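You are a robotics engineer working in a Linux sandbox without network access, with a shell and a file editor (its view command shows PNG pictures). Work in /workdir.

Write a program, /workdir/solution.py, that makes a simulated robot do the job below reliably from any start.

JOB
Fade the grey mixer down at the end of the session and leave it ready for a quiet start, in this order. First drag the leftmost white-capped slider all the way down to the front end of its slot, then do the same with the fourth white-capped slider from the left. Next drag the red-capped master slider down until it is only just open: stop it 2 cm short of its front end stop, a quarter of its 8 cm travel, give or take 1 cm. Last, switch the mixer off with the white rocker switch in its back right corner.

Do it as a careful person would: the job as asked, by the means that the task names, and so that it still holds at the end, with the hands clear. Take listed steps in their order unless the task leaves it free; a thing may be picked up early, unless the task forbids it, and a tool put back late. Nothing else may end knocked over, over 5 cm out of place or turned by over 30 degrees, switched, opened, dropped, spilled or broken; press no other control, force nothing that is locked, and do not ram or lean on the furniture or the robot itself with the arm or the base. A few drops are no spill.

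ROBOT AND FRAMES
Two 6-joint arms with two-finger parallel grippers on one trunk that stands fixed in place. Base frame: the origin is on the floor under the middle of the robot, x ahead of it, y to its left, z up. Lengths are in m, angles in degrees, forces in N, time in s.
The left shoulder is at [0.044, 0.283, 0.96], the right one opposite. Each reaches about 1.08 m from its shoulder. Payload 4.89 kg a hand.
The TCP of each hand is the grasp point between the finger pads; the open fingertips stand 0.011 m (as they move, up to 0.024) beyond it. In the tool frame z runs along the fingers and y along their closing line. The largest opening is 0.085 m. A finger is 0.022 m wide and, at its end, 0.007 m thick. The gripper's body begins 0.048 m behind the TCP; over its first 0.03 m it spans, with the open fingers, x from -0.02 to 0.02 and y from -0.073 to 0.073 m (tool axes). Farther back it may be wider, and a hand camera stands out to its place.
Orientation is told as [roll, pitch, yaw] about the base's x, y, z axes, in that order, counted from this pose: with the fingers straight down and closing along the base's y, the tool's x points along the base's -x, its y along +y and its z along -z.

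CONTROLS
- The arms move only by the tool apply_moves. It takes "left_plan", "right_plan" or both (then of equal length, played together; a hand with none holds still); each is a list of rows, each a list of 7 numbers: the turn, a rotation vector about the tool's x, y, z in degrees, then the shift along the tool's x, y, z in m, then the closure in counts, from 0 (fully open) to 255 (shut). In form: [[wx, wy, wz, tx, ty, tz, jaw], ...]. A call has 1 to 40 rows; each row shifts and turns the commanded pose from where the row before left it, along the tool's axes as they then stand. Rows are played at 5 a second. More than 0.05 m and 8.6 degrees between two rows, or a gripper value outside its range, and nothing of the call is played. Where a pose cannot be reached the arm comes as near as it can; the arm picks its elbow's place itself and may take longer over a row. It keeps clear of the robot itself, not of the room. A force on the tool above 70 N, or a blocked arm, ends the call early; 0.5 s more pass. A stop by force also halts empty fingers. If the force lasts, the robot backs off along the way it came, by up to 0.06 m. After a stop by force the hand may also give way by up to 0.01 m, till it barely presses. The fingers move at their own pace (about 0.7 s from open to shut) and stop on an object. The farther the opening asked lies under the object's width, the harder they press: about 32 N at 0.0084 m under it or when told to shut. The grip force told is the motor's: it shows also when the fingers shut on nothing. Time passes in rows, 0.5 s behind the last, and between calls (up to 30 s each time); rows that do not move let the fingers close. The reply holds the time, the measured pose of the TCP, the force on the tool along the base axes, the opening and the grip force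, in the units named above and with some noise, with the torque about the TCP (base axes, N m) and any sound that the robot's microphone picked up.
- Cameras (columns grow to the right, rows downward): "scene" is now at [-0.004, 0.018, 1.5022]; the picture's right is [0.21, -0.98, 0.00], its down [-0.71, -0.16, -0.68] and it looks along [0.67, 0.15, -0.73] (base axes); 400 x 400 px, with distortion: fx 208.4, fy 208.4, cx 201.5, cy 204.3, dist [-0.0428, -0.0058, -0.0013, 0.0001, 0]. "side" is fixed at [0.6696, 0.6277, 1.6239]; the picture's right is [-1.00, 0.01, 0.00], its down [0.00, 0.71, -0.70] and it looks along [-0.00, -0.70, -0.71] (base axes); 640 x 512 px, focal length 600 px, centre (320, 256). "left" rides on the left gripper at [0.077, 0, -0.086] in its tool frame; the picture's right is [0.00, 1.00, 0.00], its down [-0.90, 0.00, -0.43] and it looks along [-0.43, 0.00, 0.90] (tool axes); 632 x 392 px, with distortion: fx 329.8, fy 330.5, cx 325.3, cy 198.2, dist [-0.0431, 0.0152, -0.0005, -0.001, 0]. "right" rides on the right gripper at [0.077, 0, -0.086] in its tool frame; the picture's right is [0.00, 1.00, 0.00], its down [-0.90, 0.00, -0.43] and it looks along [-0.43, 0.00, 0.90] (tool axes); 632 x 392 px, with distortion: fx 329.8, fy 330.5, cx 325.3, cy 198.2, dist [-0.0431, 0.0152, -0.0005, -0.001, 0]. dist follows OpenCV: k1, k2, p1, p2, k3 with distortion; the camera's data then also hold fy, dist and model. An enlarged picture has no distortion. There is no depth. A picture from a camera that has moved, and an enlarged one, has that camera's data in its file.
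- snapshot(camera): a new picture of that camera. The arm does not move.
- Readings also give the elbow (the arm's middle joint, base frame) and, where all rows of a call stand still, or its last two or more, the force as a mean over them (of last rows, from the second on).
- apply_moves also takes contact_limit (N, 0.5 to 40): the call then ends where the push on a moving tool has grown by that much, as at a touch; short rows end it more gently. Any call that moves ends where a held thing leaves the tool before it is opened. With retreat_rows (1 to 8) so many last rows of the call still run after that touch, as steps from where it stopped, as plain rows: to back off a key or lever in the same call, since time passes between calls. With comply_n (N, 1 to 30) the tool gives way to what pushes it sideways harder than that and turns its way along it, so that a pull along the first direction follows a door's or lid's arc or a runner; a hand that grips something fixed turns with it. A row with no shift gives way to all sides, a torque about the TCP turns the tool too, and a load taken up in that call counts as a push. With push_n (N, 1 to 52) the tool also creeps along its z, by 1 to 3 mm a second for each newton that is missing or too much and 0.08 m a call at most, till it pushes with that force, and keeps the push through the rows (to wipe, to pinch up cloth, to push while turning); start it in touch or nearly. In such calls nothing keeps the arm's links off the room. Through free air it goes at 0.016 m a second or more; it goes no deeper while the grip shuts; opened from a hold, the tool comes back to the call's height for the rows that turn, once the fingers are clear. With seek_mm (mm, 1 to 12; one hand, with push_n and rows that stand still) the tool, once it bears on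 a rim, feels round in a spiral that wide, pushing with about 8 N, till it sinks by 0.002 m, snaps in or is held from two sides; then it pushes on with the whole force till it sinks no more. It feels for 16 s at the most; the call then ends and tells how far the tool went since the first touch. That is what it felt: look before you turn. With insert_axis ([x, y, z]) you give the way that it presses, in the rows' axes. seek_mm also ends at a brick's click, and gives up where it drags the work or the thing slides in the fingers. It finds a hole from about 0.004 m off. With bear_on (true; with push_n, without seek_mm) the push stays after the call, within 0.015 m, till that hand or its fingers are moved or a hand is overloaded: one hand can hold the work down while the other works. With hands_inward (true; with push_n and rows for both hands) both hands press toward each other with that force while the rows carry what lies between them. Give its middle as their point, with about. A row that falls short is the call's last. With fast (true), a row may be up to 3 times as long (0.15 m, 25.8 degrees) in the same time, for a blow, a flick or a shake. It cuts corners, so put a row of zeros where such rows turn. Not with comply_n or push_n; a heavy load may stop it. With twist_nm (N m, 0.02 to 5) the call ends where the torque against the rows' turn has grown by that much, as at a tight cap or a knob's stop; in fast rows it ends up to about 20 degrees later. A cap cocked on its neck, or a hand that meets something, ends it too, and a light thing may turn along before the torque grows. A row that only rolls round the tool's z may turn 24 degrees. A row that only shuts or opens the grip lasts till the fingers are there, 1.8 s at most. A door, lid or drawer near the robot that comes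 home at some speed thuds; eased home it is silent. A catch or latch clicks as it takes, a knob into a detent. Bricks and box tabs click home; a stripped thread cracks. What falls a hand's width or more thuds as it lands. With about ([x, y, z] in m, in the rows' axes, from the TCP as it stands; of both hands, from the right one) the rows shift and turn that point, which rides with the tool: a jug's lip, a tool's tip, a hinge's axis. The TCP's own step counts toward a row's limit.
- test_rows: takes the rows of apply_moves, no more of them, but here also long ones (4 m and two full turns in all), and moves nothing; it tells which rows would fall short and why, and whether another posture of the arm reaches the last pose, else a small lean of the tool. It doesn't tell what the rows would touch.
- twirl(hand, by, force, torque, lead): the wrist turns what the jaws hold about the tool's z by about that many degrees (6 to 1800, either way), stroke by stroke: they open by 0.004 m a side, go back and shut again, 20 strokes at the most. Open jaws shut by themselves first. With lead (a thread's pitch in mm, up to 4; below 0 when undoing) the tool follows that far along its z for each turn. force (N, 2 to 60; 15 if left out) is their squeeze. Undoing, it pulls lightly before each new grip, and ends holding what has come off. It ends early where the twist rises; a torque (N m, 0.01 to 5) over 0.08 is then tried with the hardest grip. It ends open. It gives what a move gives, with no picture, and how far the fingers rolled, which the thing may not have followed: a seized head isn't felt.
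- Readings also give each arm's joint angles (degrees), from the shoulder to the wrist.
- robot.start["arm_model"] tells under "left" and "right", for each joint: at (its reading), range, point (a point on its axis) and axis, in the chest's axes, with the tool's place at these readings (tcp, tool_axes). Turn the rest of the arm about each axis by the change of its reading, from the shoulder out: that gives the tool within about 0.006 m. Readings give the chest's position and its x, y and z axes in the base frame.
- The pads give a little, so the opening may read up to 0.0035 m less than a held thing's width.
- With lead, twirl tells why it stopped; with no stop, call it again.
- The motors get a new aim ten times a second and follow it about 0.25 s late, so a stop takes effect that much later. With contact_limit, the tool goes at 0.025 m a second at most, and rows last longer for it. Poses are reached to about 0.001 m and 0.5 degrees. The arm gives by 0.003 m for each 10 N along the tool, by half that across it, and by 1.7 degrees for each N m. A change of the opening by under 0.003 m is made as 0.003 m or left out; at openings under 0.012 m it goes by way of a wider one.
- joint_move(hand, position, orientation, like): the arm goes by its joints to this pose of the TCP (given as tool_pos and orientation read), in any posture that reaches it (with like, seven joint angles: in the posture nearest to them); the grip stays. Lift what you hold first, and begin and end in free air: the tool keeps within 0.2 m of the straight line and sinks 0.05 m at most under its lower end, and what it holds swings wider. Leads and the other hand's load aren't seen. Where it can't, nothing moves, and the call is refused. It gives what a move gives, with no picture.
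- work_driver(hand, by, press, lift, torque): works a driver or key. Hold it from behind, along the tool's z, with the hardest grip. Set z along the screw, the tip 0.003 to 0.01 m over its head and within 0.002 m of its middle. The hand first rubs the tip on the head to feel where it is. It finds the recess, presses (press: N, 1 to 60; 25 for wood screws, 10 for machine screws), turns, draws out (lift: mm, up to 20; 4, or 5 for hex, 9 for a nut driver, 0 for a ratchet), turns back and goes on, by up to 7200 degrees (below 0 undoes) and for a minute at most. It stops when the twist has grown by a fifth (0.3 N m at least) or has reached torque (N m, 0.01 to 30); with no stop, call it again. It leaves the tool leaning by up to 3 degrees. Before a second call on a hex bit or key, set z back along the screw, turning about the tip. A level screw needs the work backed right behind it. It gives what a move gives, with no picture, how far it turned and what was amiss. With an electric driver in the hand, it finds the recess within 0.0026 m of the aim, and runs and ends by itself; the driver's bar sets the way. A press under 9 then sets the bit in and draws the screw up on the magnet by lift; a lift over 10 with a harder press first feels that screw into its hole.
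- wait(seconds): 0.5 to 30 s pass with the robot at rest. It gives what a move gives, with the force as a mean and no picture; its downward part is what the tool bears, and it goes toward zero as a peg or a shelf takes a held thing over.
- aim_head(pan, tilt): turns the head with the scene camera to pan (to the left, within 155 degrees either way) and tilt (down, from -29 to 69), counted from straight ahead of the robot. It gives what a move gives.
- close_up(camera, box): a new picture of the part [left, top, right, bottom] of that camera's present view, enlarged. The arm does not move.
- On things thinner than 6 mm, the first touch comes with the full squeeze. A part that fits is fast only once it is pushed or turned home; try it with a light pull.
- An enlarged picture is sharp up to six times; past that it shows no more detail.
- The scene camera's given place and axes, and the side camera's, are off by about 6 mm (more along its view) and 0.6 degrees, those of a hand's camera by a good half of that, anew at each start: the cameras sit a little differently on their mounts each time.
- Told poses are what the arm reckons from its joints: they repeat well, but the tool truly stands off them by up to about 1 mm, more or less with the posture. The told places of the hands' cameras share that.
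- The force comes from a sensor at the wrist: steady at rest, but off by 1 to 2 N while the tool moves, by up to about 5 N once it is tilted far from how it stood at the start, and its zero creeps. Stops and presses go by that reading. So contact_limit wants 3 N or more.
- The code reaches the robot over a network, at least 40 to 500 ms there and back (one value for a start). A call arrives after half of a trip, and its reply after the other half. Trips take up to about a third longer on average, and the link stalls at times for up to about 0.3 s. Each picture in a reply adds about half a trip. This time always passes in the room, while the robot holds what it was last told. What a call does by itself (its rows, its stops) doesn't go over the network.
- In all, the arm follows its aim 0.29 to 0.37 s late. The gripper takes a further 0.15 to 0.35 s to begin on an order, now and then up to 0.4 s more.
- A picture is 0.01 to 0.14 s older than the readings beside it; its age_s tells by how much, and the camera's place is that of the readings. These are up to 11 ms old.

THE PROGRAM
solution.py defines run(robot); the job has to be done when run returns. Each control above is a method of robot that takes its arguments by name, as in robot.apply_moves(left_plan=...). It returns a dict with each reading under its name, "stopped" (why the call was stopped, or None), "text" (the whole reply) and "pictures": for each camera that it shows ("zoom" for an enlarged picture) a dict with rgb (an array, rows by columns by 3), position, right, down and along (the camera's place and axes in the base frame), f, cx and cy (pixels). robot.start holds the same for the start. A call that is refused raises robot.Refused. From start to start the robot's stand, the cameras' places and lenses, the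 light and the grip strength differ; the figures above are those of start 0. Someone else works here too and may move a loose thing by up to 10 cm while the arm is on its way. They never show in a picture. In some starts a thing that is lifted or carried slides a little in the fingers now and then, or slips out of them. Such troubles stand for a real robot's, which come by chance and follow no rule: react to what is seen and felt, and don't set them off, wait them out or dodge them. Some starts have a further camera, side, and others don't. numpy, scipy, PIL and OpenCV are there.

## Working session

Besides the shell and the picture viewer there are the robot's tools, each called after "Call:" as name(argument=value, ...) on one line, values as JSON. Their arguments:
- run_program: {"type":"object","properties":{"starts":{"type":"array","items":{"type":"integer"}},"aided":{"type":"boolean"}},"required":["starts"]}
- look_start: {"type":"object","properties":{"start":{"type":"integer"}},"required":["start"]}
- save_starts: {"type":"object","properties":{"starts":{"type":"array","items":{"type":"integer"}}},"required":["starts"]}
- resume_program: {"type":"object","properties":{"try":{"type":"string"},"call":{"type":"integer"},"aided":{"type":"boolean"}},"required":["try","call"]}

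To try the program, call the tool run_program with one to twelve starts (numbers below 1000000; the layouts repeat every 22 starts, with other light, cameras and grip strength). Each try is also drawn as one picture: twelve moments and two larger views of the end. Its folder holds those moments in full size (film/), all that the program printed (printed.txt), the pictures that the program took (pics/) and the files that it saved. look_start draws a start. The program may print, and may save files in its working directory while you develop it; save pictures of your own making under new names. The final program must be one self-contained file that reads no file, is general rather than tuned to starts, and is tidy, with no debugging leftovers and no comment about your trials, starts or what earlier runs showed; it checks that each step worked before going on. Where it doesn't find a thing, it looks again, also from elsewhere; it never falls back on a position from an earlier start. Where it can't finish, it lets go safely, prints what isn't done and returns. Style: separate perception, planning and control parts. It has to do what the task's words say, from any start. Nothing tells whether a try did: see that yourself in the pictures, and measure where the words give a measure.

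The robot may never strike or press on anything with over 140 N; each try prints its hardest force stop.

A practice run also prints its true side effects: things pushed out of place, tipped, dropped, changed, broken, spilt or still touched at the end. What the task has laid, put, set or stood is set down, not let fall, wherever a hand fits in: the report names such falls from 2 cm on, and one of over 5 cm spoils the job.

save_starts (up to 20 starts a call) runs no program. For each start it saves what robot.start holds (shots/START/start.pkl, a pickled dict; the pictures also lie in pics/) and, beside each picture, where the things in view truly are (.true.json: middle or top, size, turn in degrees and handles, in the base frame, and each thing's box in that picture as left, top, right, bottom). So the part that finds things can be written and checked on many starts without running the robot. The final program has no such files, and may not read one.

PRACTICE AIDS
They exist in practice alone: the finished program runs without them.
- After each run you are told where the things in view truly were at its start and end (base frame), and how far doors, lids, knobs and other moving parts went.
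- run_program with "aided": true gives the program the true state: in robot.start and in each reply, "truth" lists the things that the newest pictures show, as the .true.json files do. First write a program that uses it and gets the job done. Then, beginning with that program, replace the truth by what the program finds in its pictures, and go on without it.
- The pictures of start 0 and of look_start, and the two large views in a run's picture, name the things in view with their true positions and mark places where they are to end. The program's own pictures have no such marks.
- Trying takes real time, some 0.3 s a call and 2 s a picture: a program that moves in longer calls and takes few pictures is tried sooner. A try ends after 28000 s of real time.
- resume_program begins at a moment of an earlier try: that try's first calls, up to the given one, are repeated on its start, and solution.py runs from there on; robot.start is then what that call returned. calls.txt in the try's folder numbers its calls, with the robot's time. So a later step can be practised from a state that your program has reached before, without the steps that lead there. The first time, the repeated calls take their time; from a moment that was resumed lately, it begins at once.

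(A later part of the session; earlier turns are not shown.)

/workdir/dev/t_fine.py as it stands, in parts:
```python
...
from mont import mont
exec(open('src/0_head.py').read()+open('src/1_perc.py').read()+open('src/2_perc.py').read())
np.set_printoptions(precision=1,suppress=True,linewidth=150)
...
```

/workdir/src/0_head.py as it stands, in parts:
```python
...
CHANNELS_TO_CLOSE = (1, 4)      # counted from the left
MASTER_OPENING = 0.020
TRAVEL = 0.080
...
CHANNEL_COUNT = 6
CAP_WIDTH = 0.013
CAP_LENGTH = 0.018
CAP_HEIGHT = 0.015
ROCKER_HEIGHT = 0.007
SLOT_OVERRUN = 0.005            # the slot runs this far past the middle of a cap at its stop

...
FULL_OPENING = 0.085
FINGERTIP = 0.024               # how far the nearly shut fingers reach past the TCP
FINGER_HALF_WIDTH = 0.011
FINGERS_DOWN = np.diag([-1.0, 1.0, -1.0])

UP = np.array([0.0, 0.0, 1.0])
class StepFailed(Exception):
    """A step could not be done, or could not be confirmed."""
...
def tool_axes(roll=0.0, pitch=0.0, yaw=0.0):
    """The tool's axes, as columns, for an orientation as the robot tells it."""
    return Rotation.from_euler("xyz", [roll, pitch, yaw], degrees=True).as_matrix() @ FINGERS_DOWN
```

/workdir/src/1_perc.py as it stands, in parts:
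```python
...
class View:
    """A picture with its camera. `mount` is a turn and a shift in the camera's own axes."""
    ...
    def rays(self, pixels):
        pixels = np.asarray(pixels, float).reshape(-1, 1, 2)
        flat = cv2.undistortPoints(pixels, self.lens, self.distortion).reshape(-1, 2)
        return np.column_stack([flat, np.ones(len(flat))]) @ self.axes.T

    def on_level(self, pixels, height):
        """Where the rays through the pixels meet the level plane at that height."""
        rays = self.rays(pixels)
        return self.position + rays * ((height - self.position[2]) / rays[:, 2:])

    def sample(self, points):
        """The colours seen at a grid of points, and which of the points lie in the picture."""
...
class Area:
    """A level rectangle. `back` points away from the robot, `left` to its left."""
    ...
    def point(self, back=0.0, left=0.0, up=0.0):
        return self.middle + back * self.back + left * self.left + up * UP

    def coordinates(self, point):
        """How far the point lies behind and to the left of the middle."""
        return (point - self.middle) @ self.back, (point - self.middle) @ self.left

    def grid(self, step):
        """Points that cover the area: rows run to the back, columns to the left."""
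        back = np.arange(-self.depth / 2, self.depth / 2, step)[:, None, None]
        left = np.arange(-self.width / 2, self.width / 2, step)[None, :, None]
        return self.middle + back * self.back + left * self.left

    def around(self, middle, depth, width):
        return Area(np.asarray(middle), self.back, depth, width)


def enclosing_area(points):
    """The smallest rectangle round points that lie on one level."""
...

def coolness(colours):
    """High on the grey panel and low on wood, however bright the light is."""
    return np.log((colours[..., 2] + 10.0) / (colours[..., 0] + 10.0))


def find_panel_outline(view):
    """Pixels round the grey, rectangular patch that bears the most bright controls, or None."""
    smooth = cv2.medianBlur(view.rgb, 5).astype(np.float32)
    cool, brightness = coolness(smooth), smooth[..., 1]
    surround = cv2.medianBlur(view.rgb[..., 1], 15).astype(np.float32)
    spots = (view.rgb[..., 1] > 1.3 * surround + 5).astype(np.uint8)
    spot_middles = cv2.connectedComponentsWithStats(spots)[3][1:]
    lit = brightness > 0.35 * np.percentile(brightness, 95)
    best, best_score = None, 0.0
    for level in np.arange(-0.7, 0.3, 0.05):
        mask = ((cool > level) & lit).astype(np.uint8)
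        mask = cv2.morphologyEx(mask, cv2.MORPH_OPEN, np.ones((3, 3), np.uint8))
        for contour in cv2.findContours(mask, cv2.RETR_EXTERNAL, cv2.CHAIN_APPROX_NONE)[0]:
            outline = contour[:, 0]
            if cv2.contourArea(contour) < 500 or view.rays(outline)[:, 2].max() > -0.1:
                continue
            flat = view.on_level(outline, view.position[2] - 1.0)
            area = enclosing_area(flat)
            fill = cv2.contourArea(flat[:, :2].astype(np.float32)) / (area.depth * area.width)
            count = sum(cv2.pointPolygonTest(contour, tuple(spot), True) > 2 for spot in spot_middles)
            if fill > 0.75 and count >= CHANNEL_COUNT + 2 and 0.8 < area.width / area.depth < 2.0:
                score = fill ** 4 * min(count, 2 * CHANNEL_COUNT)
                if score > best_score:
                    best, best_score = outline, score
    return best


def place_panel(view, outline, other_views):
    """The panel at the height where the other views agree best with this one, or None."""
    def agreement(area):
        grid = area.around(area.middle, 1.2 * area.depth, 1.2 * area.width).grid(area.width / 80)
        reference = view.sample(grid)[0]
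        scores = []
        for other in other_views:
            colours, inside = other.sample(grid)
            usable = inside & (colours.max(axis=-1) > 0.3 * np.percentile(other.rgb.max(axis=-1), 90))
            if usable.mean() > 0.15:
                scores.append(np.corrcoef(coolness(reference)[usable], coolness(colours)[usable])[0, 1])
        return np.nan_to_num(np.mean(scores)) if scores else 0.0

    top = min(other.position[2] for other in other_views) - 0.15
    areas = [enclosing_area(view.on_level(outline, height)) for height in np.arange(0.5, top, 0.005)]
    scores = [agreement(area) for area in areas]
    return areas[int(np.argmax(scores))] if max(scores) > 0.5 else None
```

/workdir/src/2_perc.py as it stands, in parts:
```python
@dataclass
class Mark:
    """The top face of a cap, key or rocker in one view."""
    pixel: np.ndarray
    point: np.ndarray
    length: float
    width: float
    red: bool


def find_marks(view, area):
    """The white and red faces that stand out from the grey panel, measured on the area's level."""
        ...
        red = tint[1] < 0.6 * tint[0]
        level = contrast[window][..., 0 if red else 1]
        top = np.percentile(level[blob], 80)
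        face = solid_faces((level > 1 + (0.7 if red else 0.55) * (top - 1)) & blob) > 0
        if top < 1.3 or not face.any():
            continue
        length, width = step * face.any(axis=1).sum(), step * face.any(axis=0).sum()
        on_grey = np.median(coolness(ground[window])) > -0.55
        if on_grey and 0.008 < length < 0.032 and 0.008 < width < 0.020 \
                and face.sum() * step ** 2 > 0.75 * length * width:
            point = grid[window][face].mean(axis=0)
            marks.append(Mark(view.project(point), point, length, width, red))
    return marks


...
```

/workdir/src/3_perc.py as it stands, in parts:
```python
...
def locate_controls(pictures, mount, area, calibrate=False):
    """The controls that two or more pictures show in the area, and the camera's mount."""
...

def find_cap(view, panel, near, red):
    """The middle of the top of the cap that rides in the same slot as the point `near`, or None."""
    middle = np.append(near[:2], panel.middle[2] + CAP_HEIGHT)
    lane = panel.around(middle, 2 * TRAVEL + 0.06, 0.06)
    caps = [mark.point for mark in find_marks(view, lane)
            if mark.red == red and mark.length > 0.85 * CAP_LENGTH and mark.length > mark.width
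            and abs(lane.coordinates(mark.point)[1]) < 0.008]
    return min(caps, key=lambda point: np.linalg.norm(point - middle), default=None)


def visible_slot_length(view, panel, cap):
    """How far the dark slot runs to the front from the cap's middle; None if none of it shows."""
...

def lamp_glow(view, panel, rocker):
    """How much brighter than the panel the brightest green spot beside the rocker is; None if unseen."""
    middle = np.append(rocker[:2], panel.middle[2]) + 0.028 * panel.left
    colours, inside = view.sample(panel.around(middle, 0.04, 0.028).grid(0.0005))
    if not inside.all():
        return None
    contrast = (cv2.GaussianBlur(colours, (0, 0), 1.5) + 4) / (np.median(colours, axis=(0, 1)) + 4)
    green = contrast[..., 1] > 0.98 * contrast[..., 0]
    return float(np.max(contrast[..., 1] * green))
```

View /workdir/dev/m.png

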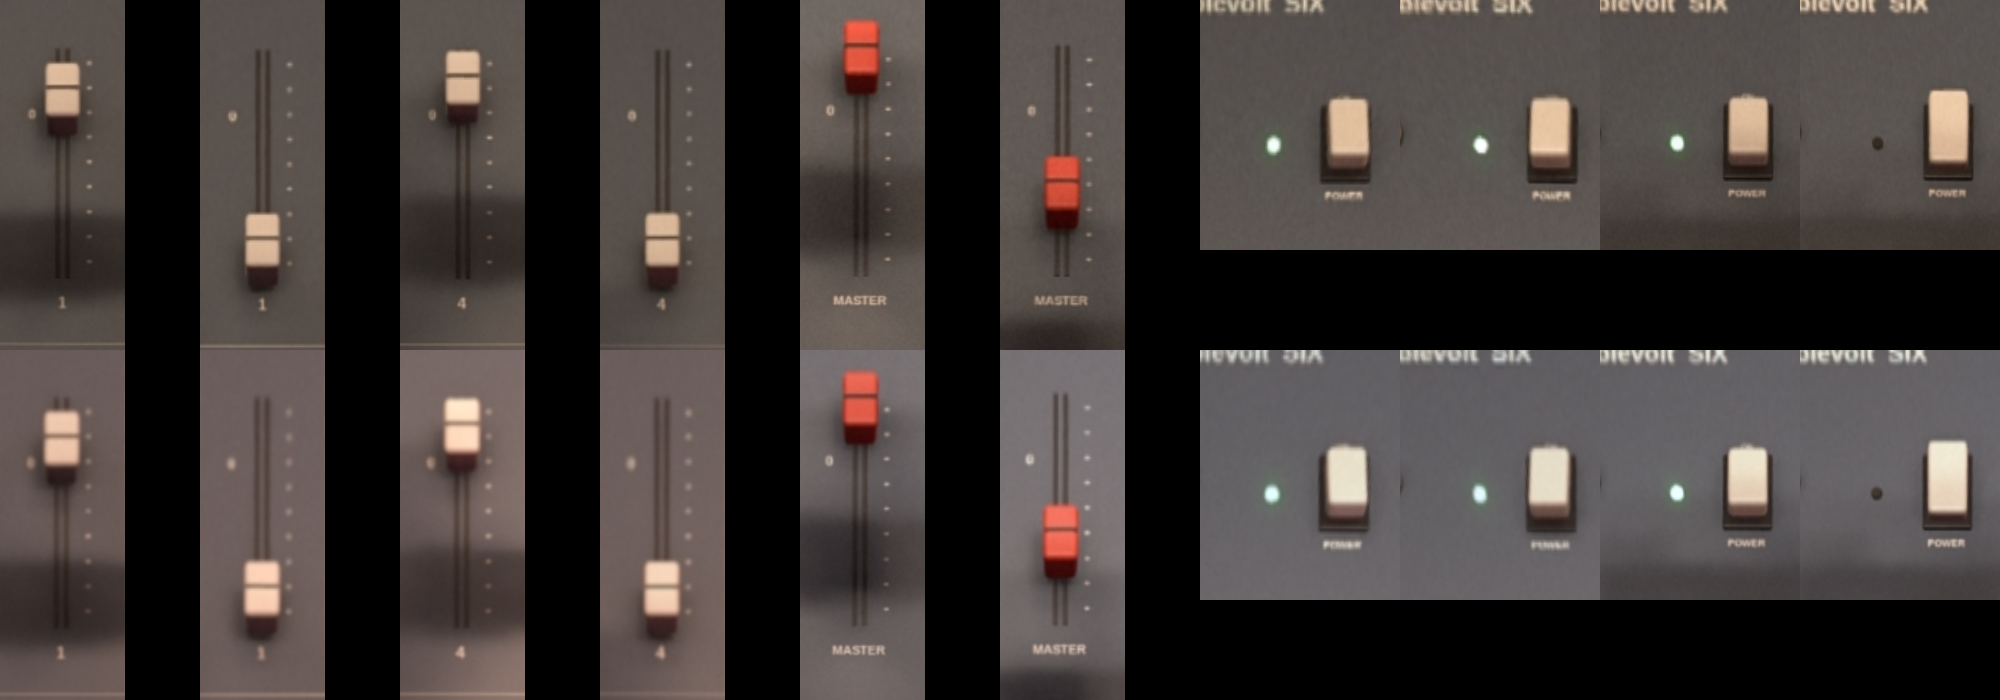

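```bash
cd /workdir; python3 - <<'E'
import re
s=open('src/0_head.py').read()
s=s.replace('CAP_HEIGHT = 0.015','CAP_HEIGHT = 0.014').replace('ROCKER_HEIGHT = 0.007','ROCKER_HEIGHT = 0.008\nROCKER_LEVER = 0.009            # from the pivot to the place to press, near the raised front end').replace('SLOT_OVERRUN = 0.005','SLOT_OVERRUN = 0.006')
s=s.replace('''FINGERS_DOWN =''','''SIDEWAYS_GIVE = 0.00015         # of the arm, for each newton
FINGERS_DOWN =''')
open('src/0_head.py','w').write(s)
s=open('src/2_perc.py').read()
s=s.replace('0.008 < length < 0.032','0.008 < length < 0.036')
open('src/2_perc.py','w').write(s)
s=open('src/3_perc.py').read()
i=s.index('def lamp_glow')
s=s[:i]+'''def lamp_is_lit(view, panel, rocker):
    """Whether a spot shines on the panel to the left of the rocker; None if that place is out of view."""
    middle = np.append(rocker[:2], panel.middle[2]) + 0.030 * panel.left
    colours, inside = view.sample(panel.around(middle, 0.030, 0.024).grid(0.0005))
    if not inside.all():
        return None
    green = cv2.GaussianBlur(colours[..., 1], (0, 0), 1.5) + 4
    return bool(green.max() > 1.4 * np.median(green))


'''
s=s.replace('''def find_cap(''','''def fit_panel(outline, controls):
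    """The panel, with its height taken from the caps and its heading from the row of keys, or None."""
    white = [control for control in controls if not control.red]
    caps = [control.point for control in white if control.oblong]
    if len(caps) < 3:
        return None
    panel = outline.at_height(np.median(caps, axis=0)[2] - CAP_HEIGHT)
    keys = np.array([control.point for control in white if not control.oblong
                     and 0 < control.point[2] - panel.middle[2] < CAP_HEIGHT]).reshape(-1, 3)
    if len(keys) >= 3:
        keys = keys[np.abs((keys - np.median(keys, axis=0)) @ panel.back) < 0.015]
    if len(keys) < 3:
        return None
    row = np.linalg.svd(keys[:, :2] - keys[:, :2].mean(axis=0))[2][0]
    back = np.array([row[1], -row[0], 0.0])
    return Area(panel.middle, back * np.sign(back @ panel.back), panel.depth, panel.width)


def find_cap(''')
open('src/3_perc.py','w').write(s)
s=open('src/1_perc.py').read()
s=s.replace('''def coolness(''','''@dataclass
class Outline:
    """The panel's edge in one view; where it lies in the room depends on its height."""
    view: View
    pixels: np.ndarray

    def at_height(self, height):
        return enclosing_area(self.view.on_level(self.pixels, height))


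def coolness(''')
s=s.replace('"""Pixels round the grey, rect','"""The outline of the grey, rect')
s=s.replace('best, best_score = outline, score','best, best_score = Outline(view, pixels), score')
s=s.replace('outline = contour[:, 0]','pixels = contour[:, 0]').replace('view.rays(outline)','view.rays(pixels)').replace('view.on_level(outline, view','view.on_level(pixels, view')
s=s.replace('def place_panel(view, outline, other_views):','def place_panel(outline, other_views):').replace('agree best with this one','agree best with the outline\'s')
s=s.replace('reference = view.sample','reference = outline.view.sample').replace('enclosing_area(view.on_level(outline, height))','outline.at_height(height)')
open('src/1_perc.py','w').write(s)
E
cat > src/4_plan.py <<'E'
# ======================================================================================
# Planning
# ======================================================================================

# Head pan, head tilt, and how far to each side the hands wait, for each look round the room.
ROOM_LOOKS = ((0, 38, 0.28), (0, 48, 0.38), (25, 40, 0.34), (-25, 40, 0.34))
# Shifts (back, left, up) of a viewpoint, for the first look and for looking again.
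LOOK_SHIFTS = ((0.0, 0.0, 0.0), (-0.02, 0.025, 0.025), (0.015, -0.025, -0.01))
PRESS_PITCH = -25.0             # leans the wrist back, so that one edge of the fingertips leads


def rest_pose(side, spread=ROOM_LOOKS[0][2]):
    """High, close to the robot and out of the head camera's way."""
    return np.array([0.52, spread if side == "left" else -spread, 1.18]), tool_axes()


def survey_poses(panel, side, shift):
    """Viewpoints over a hand's half of the sliders; the turned ones reveal the camera's mount."""
    station = np.array([0.06 - panel.depth / 2, (0.16 if side == "left" else -0.16) * panel.width, 0.0]) + shift
    stances = (((0.0, 0.05, 0.20), 0, 0), ((0.0, -0.05, 0.20), 0, 0),
               ((0.0, 0.0, 0.17), 0, 35), ((0.0, 0.0, 0.17), 0, -35), ((0.04, 0.0, 0.15), -15, 0))
    return [(panel.point(*(station + offset)), tool_axes(pitch=pitch, yaw=panel.yaw + yaw))
            for offset, pitch, yaw in stances]


def cap_view_pose(panel, cap, shift):
    """A viewpoint in line with the slot, with the hand's shadow in front of the cap."""
    back, left = panel.coordinates(cap)
    return panel.point(*(np.array([back - 0.045, left, 0.10]) + shift)), tool_axes(yaw=panel.yaw)


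def rocker_corner(panel):
    """The back right corner of the panel, on the level of the rocker's top."""
    return panel.around(panel.point(panel.depth / 2 - 0.07, 0.05 - panel.width / 2, ROCKER_HEIGHT), 0.20, 0.16)


def rocker_view_pose(panel, rocker, shift):
    back, left = panel.coordinates(rocker)
    position = panel.point(*(np.array([back - 0.07, left, 0.11]) + shift))
    return position, tool_axes(pitch=PRESS_PITCH, yaw=panel.yaw)


def press_pose(panel, rocker):
    """The pose at which the leading edge of the shut fingertips lies on the rocker's front half."""
    axes = tool_axes(pitch=PRESS_PITCH, yaw=panel.yaw)
    return rocker - ROCKER_LEVER * panel.back - axes @ [FINGER_HALF_WIDTH, 0.0, FINGERTIP], axes


def slider_caps(panel, controls, red):
    """The caps of one colour in the panel's front half, from left to right."""
    caps = [control.point for control in controls if control.red == red and control.oblong
            and abs(control.point[2] - panel.middle[2] - CAP_HEIGHT) < 0.006
            and panel.coordinates(control.point)[0] < 0]
    return sorted(caps, key=lambda cap: -panel.coordinates(cap)[1])


def pick_channel_caps(panel, controls):
    """The white caps from left to right; None unless the whole, evenly spaced row is there."""
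    caps = slider_caps(panel, controls, red=False)
    gaps = -np.diff([panel.coordinates(cap)[1] for cap in caps])
    return caps if len(caps) == CHANNEL_COUNT and gaps.max() < 1.2 * gaps.min() else None


def pick_master_cap(panel, controls):
    caps = slider_caps(panel, controls, red=True)
    return caps[0] if len(caps) == 1 else None


def pick_rocker(corner, controls):
    rockers = [control.point for control in controls if not control.red and control.oblong
               and abs(control.point[2] - corner.middle[2]) < 0.006]
    return min(rockers, key=lambda point: np.linalg.norm(point - corner.middle), default=None)


E
cat > src/5_ctrl.py <<'E'
# ======================================================================================
# Control
# ======================================================================================

ATTEMPTS = 4
STRADDLE = 0.035                # the opening that passes a cap and stays clear of its neighbours
TOUCH = 4.0


class Hand:
    """One arm with its gripper and camera, driven in the base frame."""

    def __init__(self, robot, side):
        self.robot, self.side = robot, side
        self.reading = robot.start
        self.opening = FULL_OPENING
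        self.mount = np.zeros(6)

    def read(self, name):
        return np.array(self.reading[f"{self.side}_{name}"])

    @property
    def position(self):
        return self.read("tool_pos")

    @property
    def axes(self):
        return tool_axes(*self.read("orientation"))

    @property
    def force(self):
        return self.read("mean force" if f"{self.side}_mean force" in self.reading else "contact_force")

    def play(self, steps, still=0, **options):
        """Plays the steps, then stands still for some rows. Tells whether the call was stopped."""
        jaw = round(255 * (1 - self.opening / FULL_OPENING))
        rows = [[float(value) for value in step] + [jaw] for step in steps + [np.zeros(6)] * still]
        self.reading = self.robot.apply_moves(**{f"{self.side}_plan": rows}, **options)
        return self.reading["stopped"] is not None

    def steps_to(self, position, axes, stride):
        """Equal steps, in the tool's axes, along the straight way to a pose."""
        shift, turn = position - self.position, Rotation.from_matrix(self.axes.T @ axes).as_rotvec()
        count = int(np.clip(np.ceil(max(np.linalg.norm(shift) / stride, np.degrees(np.linalg.norm(turn)) / 6)), 1, 36))
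        stands = [self.axes @ Rotation.from_rotvec(turn * k / count).as_matrix() for k in range(count)]
        return [np.concatenate([np.degrees(turn), stand.T @ shift]) / count for stand in stands]

    def move(self, position, axes=None):
        """Goes through free air to a pose and comes to rest there."""
        stopped = self.play(self.steps_to(position, self.axes if axes is None else axes, 0.03), still=2)
        if stopped or np.linalg.norm(self.position - position) > 0.005:
            raise StepFailed(f"the {self.side} hand did not reach {position.round(3)}: {self.reading['stopped']}")

    def feel(self, position, limit, stride):
        """Goes towards a position until the push has grown by the limit. Tells whether it did."""
        return self.play(self.steps_to(position, self.axes, stride), contact_limit=limit)

    def nudge(self, shift):
        """Shifts a little, also against something, and reads the force at rest."""
        self.play(self.steps_to(self.position + shift, self.axes, 0.002), still=4)

    def set_opening(self, opening):
        self.opening = opening
        self.play([], still=3)

    def picture_from(self, position, axes):
        self.move(position, axes)
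        return self.robot.snapshot(camera=self.side)["pictures"][self.side]

    def view_from(self, position, axes):
        return View(self.picture_from(position, axes), self.mount)

    def lift_off(self):
        """Rises clear of the controls before the fingers open wide."""
        self.move(self.position + 0.04 * UP)
        self.opening = FULL_OPENING

    def park(self):
        position, axes = rest_pose(self.side)
        if self.opening < FULL_OPENING:
            self.lift_off()
        if np.linalg.norm(self.position - position) > 0.01:
            self.move(position, axes)


def find_mixer(robot, hands):
    """The panel's outline in the head camera and its rough place."""
    for pan, tilt, spread in ROOM_LOOKS:
        hand_views = [hand.view_from(*rest_pose(hand.side, spread)) for hand in hands]
        robot.aim_head(pan=pan, tilt=tilt)
        outline = find_panel_outline(View(robot.snapshot(camera="scene")["pictures"]["scene"]))
        panel = outline and place_panel(outline, hand_views)
        if panel:
            return outline, panel
    raise StepFailed("the mixer was not found")


def survey(hand, outline, rough_panel, pick):
    """Calibrates the hand's camera over the panel; gives the exact panel and what `pick` chooses."""
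    pictures = []
    for shift in LOOK_SHIFTS:
        pictures += [hand.picture_from(*pose) for pose in survey_poses(rough_panel, hand.side, shift)]
        height = rough_panel.middle[2] + CAP_HEIGHT
        for _ in range(2):
            area = outline.at_height(height)
            area = area.around(area.middle, area.depth + 0.05, area.width + 0.05)
            controls, hand.mount = locate_controls(pictures, hand.mount, area, calibrate=True)
            height = np.median([control.point[2] for control in controls] or [height])
        panel = fit_panel(outline, controls)
        chosen = panel and pick(panel, controls)
        if chosen is not None:
            return panel, chosen
    raise StepFailed(f"the {hand.side} camera did not make out the sliders")


def sight_slider(hand, panel, near, red, need_slot=False):
    """Where the cap is now, and how far it stands from its front stop (None if it hides the slot's end)."""
    for shift in LOOK_SHIFTS:
        view = hand.view_from(*cap_view_pose(panel, near, shift))
        cap = find_cap(view, panel, near, red)
        slot = None if cap is None else visible_slot_length(view, panel, cap)
        if slot is not None:
            return cap, min(slot - SLOT_OVERRUN, TRAVEL)
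        if cap is not None and not need_slot:
            return cap, None
    raise StepFailed("the slider could not be seen")


def pinch(hand, panel, cap, deeper):
    """Takes the cap by its sides. Gives the force that the free hand read, or None if it missed."""
    hand.opening = STRADDLE
    hand.move(cap + (FINGERTIP + 0.015) * UP, tool_axes(yaw=panel.yaw))
    hand.set_opening(STRADDLE)
    low = cap + (FINGERTIP - 0.009 - deeper) * UP
    if hand.feel(low, TOUCH, 0.003):
        if hand.position[2] > cap[2] + FINGERTIP - 0.004:
            return None
        hand.nudge(0.002 * UP)
    hand.nudge(np.zeros(3))
    free = hand.force
    hand.set_opening(CAP_WIDTH - 0.003)
    if not CAP_WIDTH - 0.0015 < hand.read("width") < CAP_WIDTH + 0.004:
        return None
    sideways = (hand.force - free) @ panel.left
    if abs(sideways) > 2.0:
        hand.nudge(SIDEWAYS_GIVE * sideways * panel.left)
    return free


def let_go(hand):
    hand.set_opening(STRADDLE)
    hand.lift_off()


def drag_to_stop(hand, panel, opening, free):
    """Drags the pinched cap to the front, slowly at the last. Tells whether it bears on the stop."""
    start, front = hand.position, -panel.back
    gone = max((opening or 0.0) - 0.008, 0.0)
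    touched = gone > 0 and hand.feel(start + gone * front, 2 * TOUCH, 0.005)
    while not touched and gone < TRAVEL + 0.01:
        gone += 0.02
        touched = hand.feel(start + gone * front, TOUCH, 0.001)
    # The arm backs off after a touch and takes the cap along, so the cap is eased home again.
    for _ in range(6 if touched else 0):
        hand.nudge(0.0008 * front)
        if (hand.force - free) @ panel.back > 2.5:
            return True
    return False


def close_slider(hand, panel, cap):
    """Drags a white slider down until its stop is felt and the cap is seen there."""
    cap, opening = sight_slider(hand, panel, cap, red=False)
    for attempt in range(ATTEMPTS):
        try:
            free = pinch(hand, panel, cap, 0.002 * attempt)
            seated = free is not None and drag_to_stop(hand, panel, opening, free)
            released_at = hand.position
        finally:
            let_go(hand)
        cap, opening = sight_slider(hand, panel, np.append(released_at[:2], cap[2]), red=False)
        if seated and opening is None and (cap - released_at) @ panel.back < 0.004:
            return f"its cap bears on the stop at {cap.round(4)}"
    raise StepFailed("the slider did not stay at its front stop")


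def set_master(hand, panel, cap):
    """Drags the red slider until the picture shows it at the wanted opening."""
    cap, opening = sight_slider(hand, panel, cap, red=True, need_slot=True)
    for attempt in range(ATTEMPTS):
        way = (MASTER_OPENING - opening) * panel.back
        try:
            if pinch(hand, panel, cap, 0.002 * attempt) is not None:
                hand.feel(hand.position + way, 2 * TOUCH, 0.004)
        finally:
            let_go(hand)
        cap, opening = sight_slider(hand, panel, cap + way, red=True, need_slot=True)
        if abs(opening - MASTER_OPENING) < 0.004:
            return f"it stands {1000 * opening:.1f} mm from its front stop"
    raise StepFailed(f"the master stands {1000 * opening:.0f} mm from its front stop")


def sight_rocker(hand, panel):
    """The middle of the rocker's top, and whether its lamp is lit."""
    corner, pictures = rocker_corner(panel), []
    for shift in LOOK_SHIFTS:
        pictures += [hand.picture_from(*rocker_view_pose(panel, corner.middle + side * panel.left, shift))
                     for side in (0.04, -0.02)]
        rocker = pick_rocker(corner, locate_controls(pictures, hand.mount, corner)[0])
        if rocker is not None:
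            return rocker, any(lamp_is_lit(View(picture, hand.mount), panel, rocker) for picture in pictures)
    raise StepFailed("the rocker was not found")


def switch_off(hand, panel):
    """Presses the rocker's raised front half until the power lamp is dark."""
    rocker, was_lit = sight_rocker(hand, panel)
    position, axes = press_pose(panel, rocker)
    for attempt in range(ATTEMPTS):
        hand.set_opening(0.0)
        hand.move(position + 0.015 * UP, axes)
        hand.feel(position - 0.007 * UP, 6.0 + 3.0 * attempt, 0.0015)
        clicked = "click" in str(hand.reading.get("heard", ""))
        hand.lift_off()
        view = hand.view_from(*rocker_view_pose(panel, rocker, LOOK_SHIFTS[attempt % len(LOOK_SHIFTS)]))
        if (was_lit or clicked) and lamp_is_lit(view, panel, rocker) is False:
            return "its lamp has gone out" if was_lit else "it clicked and its lamp is dark"
    raise StepFailed("the power lamp was not seen to go out")


def fade_down(robot, left, right):
    """Does the steps in their order; yields what was seen as each is confirmed."""
    outline, panel = find_mixer(robot, (left, right))
    panel, caps = survey(left, outline, panel, pick_channel_caps)
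    for channel in CHANNELS_TO_CLOSE:
        yield close_slider(left, panel, caps[channel - 1])
    left.park()
    panel, master = survey(right, outline, panel, pick_master_cap)
    yield set_master(right, panel, master)
    yield switch_off(right, panel)


def run(robot):
    hands = Hand(robot, "left"), Hand(robot, "right")
    to_do = [f"close slider {channel}" for channel in CHANNELS_TO_CLOSE] + ["set the master", "switch the mixer off"]
    try:
        for seen in fade_down(robot, *hands):
            print(f"Done: {to_do.pop(0)}; {seen}.")
    except (StepFailed, robot.Refused) as trouble:
        print(f"Stopped: {trouble}. Not done: {', '.join(to_do)}.")
    for hand in hands:
        try:
            hand.park()
        except (StepFailed, robot.Refused) as trouble:
            print(f"Not done: parking the {hand.side} hand; {trouble}.")
E
cat > build.sh <<'E'
cd /workdir; cat src/[0-9]_*.py > solution.py; python3 -m py_compile solution.py
E
sh build.sh; wc solution.py
```

```text
  711  3788 31796 solution.py
```

Call:
run_program(starts=[14])

```text
start 14: the program ran to its end; ended at 130 s after 78 calls; force stops 0; side effects: none; picture: runs/007_start14/film.png
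truly, at the start (base frame, m): mixer channel one fader middle [0.735, 0.22, 0.879], slid to 0.06 (shut 0.0, open 0.08); mixer channel four fader middle [0.74, 0.055, 0.879], slid to 0.065 (shut 0.0, open 0.08); mixer master fader middle [0.75, -0.17, 0.879], slid to 0.075 (shut 0.0, open 0.08); mixer power switch middle [0.955, -0.18, 0.874], turned to 7.0 degrees (shut -7.0, open 7.0); mixer channel two fader middle [0.675, 0.165, 0.879], slid to 0.0 (shut 0.0, open 0.08); mixer channel three fader middle [0.675, 0.11, 0.879], slid to 0.0 (shut 0.0, open 0.08); mixer channel five fader middle [0.675, 0.0, 0.879], slid to 0.0 (shut 0.0, open 0.08); mixer channel six fader middle [0.675, -0.055, 0.879], slid to 0.0 (shut 0.0, open 0.08)
truly, at the end (base frame, m): mixer channel one fader middle [0.675, 0.22, 0.879], slid to -0.0 (shut 0.0, open 0.08); mixer channel four fader middle [0.675, 0.055, 0.879], slid to -0.0 (shut 0.0, open 0.08); mixer master fader middle [0.694, -0.17, 0.879], slid to 0.0186 (shut 0.0, open 0.08); mixer power switch middle [0.955, -0.18, 0.874], turned to -7.0 degrees (shut -7.0, open 7.0); mixer channel two fader middle [0.675, 0.165, 0.879], slid to 0.0 (shut 0.0, open 0.08); drum machine step sixteen key middle [0.66, 0.361, 0.852], slid to -0.0 (shut 0.0, open 0.003); drum machine step fifteen key middle [0.659, 0.385, 0.852], slid to -0.0 (shut 0.0, open 0.003); mixer channel three fader middle [0.675, 0.11, 0.879], slid to 0.0 (shut 0.0, open 0.08); drum machine step fourteen key middle [0.659, 0.408, 0.852], slid to -0.0 (shut 0.0, open 0.003); drum machine step thirteen key middle [0.658, 0.432, 0.852], slid to -0.0 (shut 0.0, open 0.003); drum machine step twelve key middle [0.657, 0.455, 0.852], slid to -0.0 (shut 0.0, open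 0.003); mixer channel six fader middle [0.675, -0.055, 0.879], slid to 0.0 (shut 0.0, open 0.08); drum machine step eleven key middle [0.656, 0.479, 0.852], slid to -0.0 (shut 0.0, open 0.003); modular synthesizer step one knob middle [0.861, -0.423, 1.002], turned to 30.0 degrees (shut 0.0, open 270.0); drum machine step ten key middle [0.655, 0.502, 0.852], slid to -0.0 (shut 0.0, open 0.003); mixer channel one mute key middle [0.802, 0.22, 0.873], slid to -0.0 (shut 0.0, open 0.003)
truly, parts that move: mixer channel one fader slides from 0 (shut) to 80 (open) mm: 60 at the start, -0 to 60.1 on the way, -0 at the end; mixer channel four fader slides from 0 (shut) to 80 (open) mm: 65 at the start, -0 to 65 on the way, -0 at the end; mixer master fader slides from 0 (shut) to 80 (open) mm: 75 at the start, 18.6 to 75 on the way, 18.6 at the end; mixer power switch turns from -7 (shut) to 7 (open) degrees: 7 at the start, -7 to 7 on the way, -7 at the end; mixer channel two fader slides from 0 (shut) to 80 (open) mm: 0 at the start, 0 to 0 on the way, 0 at the end; mixer channel three fader slides from 0 (shut) to 80 (open) mm: 0 at the start, 0 to 0 on the way, 0 at the end; mixer channel five fader slides from 0 (shut) to 80 (open) mm: 0 at the start, 0 to 0 on the way, 0 at the end; mixer channel six fader slides from 0 (shut) to 80 (open) mm: 0 at the start, 0 to 0 on the way, 0 at the end
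Done: close slider 1; its cap bears on the stop at [0.6756 0.2203 0.8852].
Done: close slider 4; its cap bears on the stop at [0.6753 0.0552 0.8852].
Done: set the master; it stands 19.5 mm from its front stop.
Done: switch the mixer off; its lamp has gone out.
```

View /workdir/runs/007_start14/film.png

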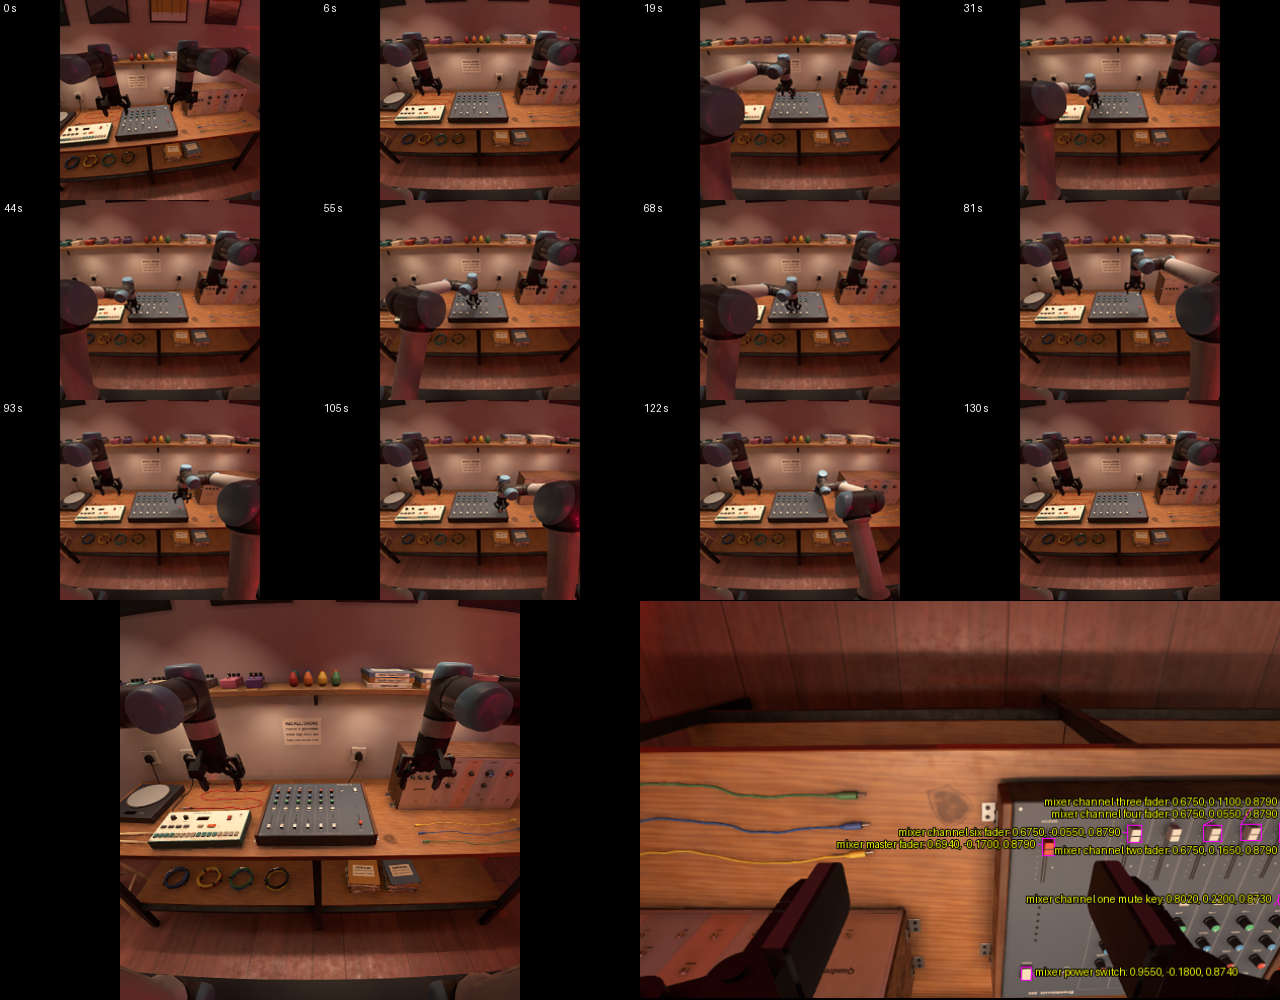

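```bash
cd /workdir; ls runs/007_start14/pics | grep png | tr '\n' ' '; cat runs/007_start14/pics/0[01][0-9]_left.json | head -c 700
```

```text
000_left.png 000_right.png 000_scene.png 000_side.png 002_left.png 004_right.png 007_scene.png 009_left.png 012_left.png 014_left.png 017_left.png 019_left.png 022_left.png 037_left.png 040_left.png 055_left.png 059_right.png 062_right.png 064_right.png 067_right.png 069_right.png 072_right.png 084_right.png 087_right.png 089_right.png 096_right.png {"position": [0.3744, 0.1467, 1.2956], "right": [0.0006, 1.0, 0.0001], "down": [0.903, -0.0005, 0.4298], "along": [0.4298, -0.0002, -0.903], "f": 329.8, "cx": 325.3, "cy": 198.2, "fy": 330.5, "dist": [-0.0431, 0.0152, -0.0005, -0.001, 0], "model": "radial", "age_s": 0.021}{"position": [0.4438, 0.2797, 1.265], "right": [0.0008, 1.0, -0.0001], "down": [0.9029, -0.0007, 0.4298], "along": [0.4298, -0.0004, -0.9029], "f": 329.8, "cx": 325.3, "cy": 198.2, "fy": 330.5, "dist": [-0.0431, 0.0152, -0.0005, -0.001, 0], "model": "radial", "age_s": 0.035}{"position": [0.6072, 0.1486, 1.16], "right": [0.001, 1.0, 0.0001], "down": [0.9029, -0.0009, 0.4299], "along": [0.4299, -0.0003, -0.9029], "f": 329.8, 
```

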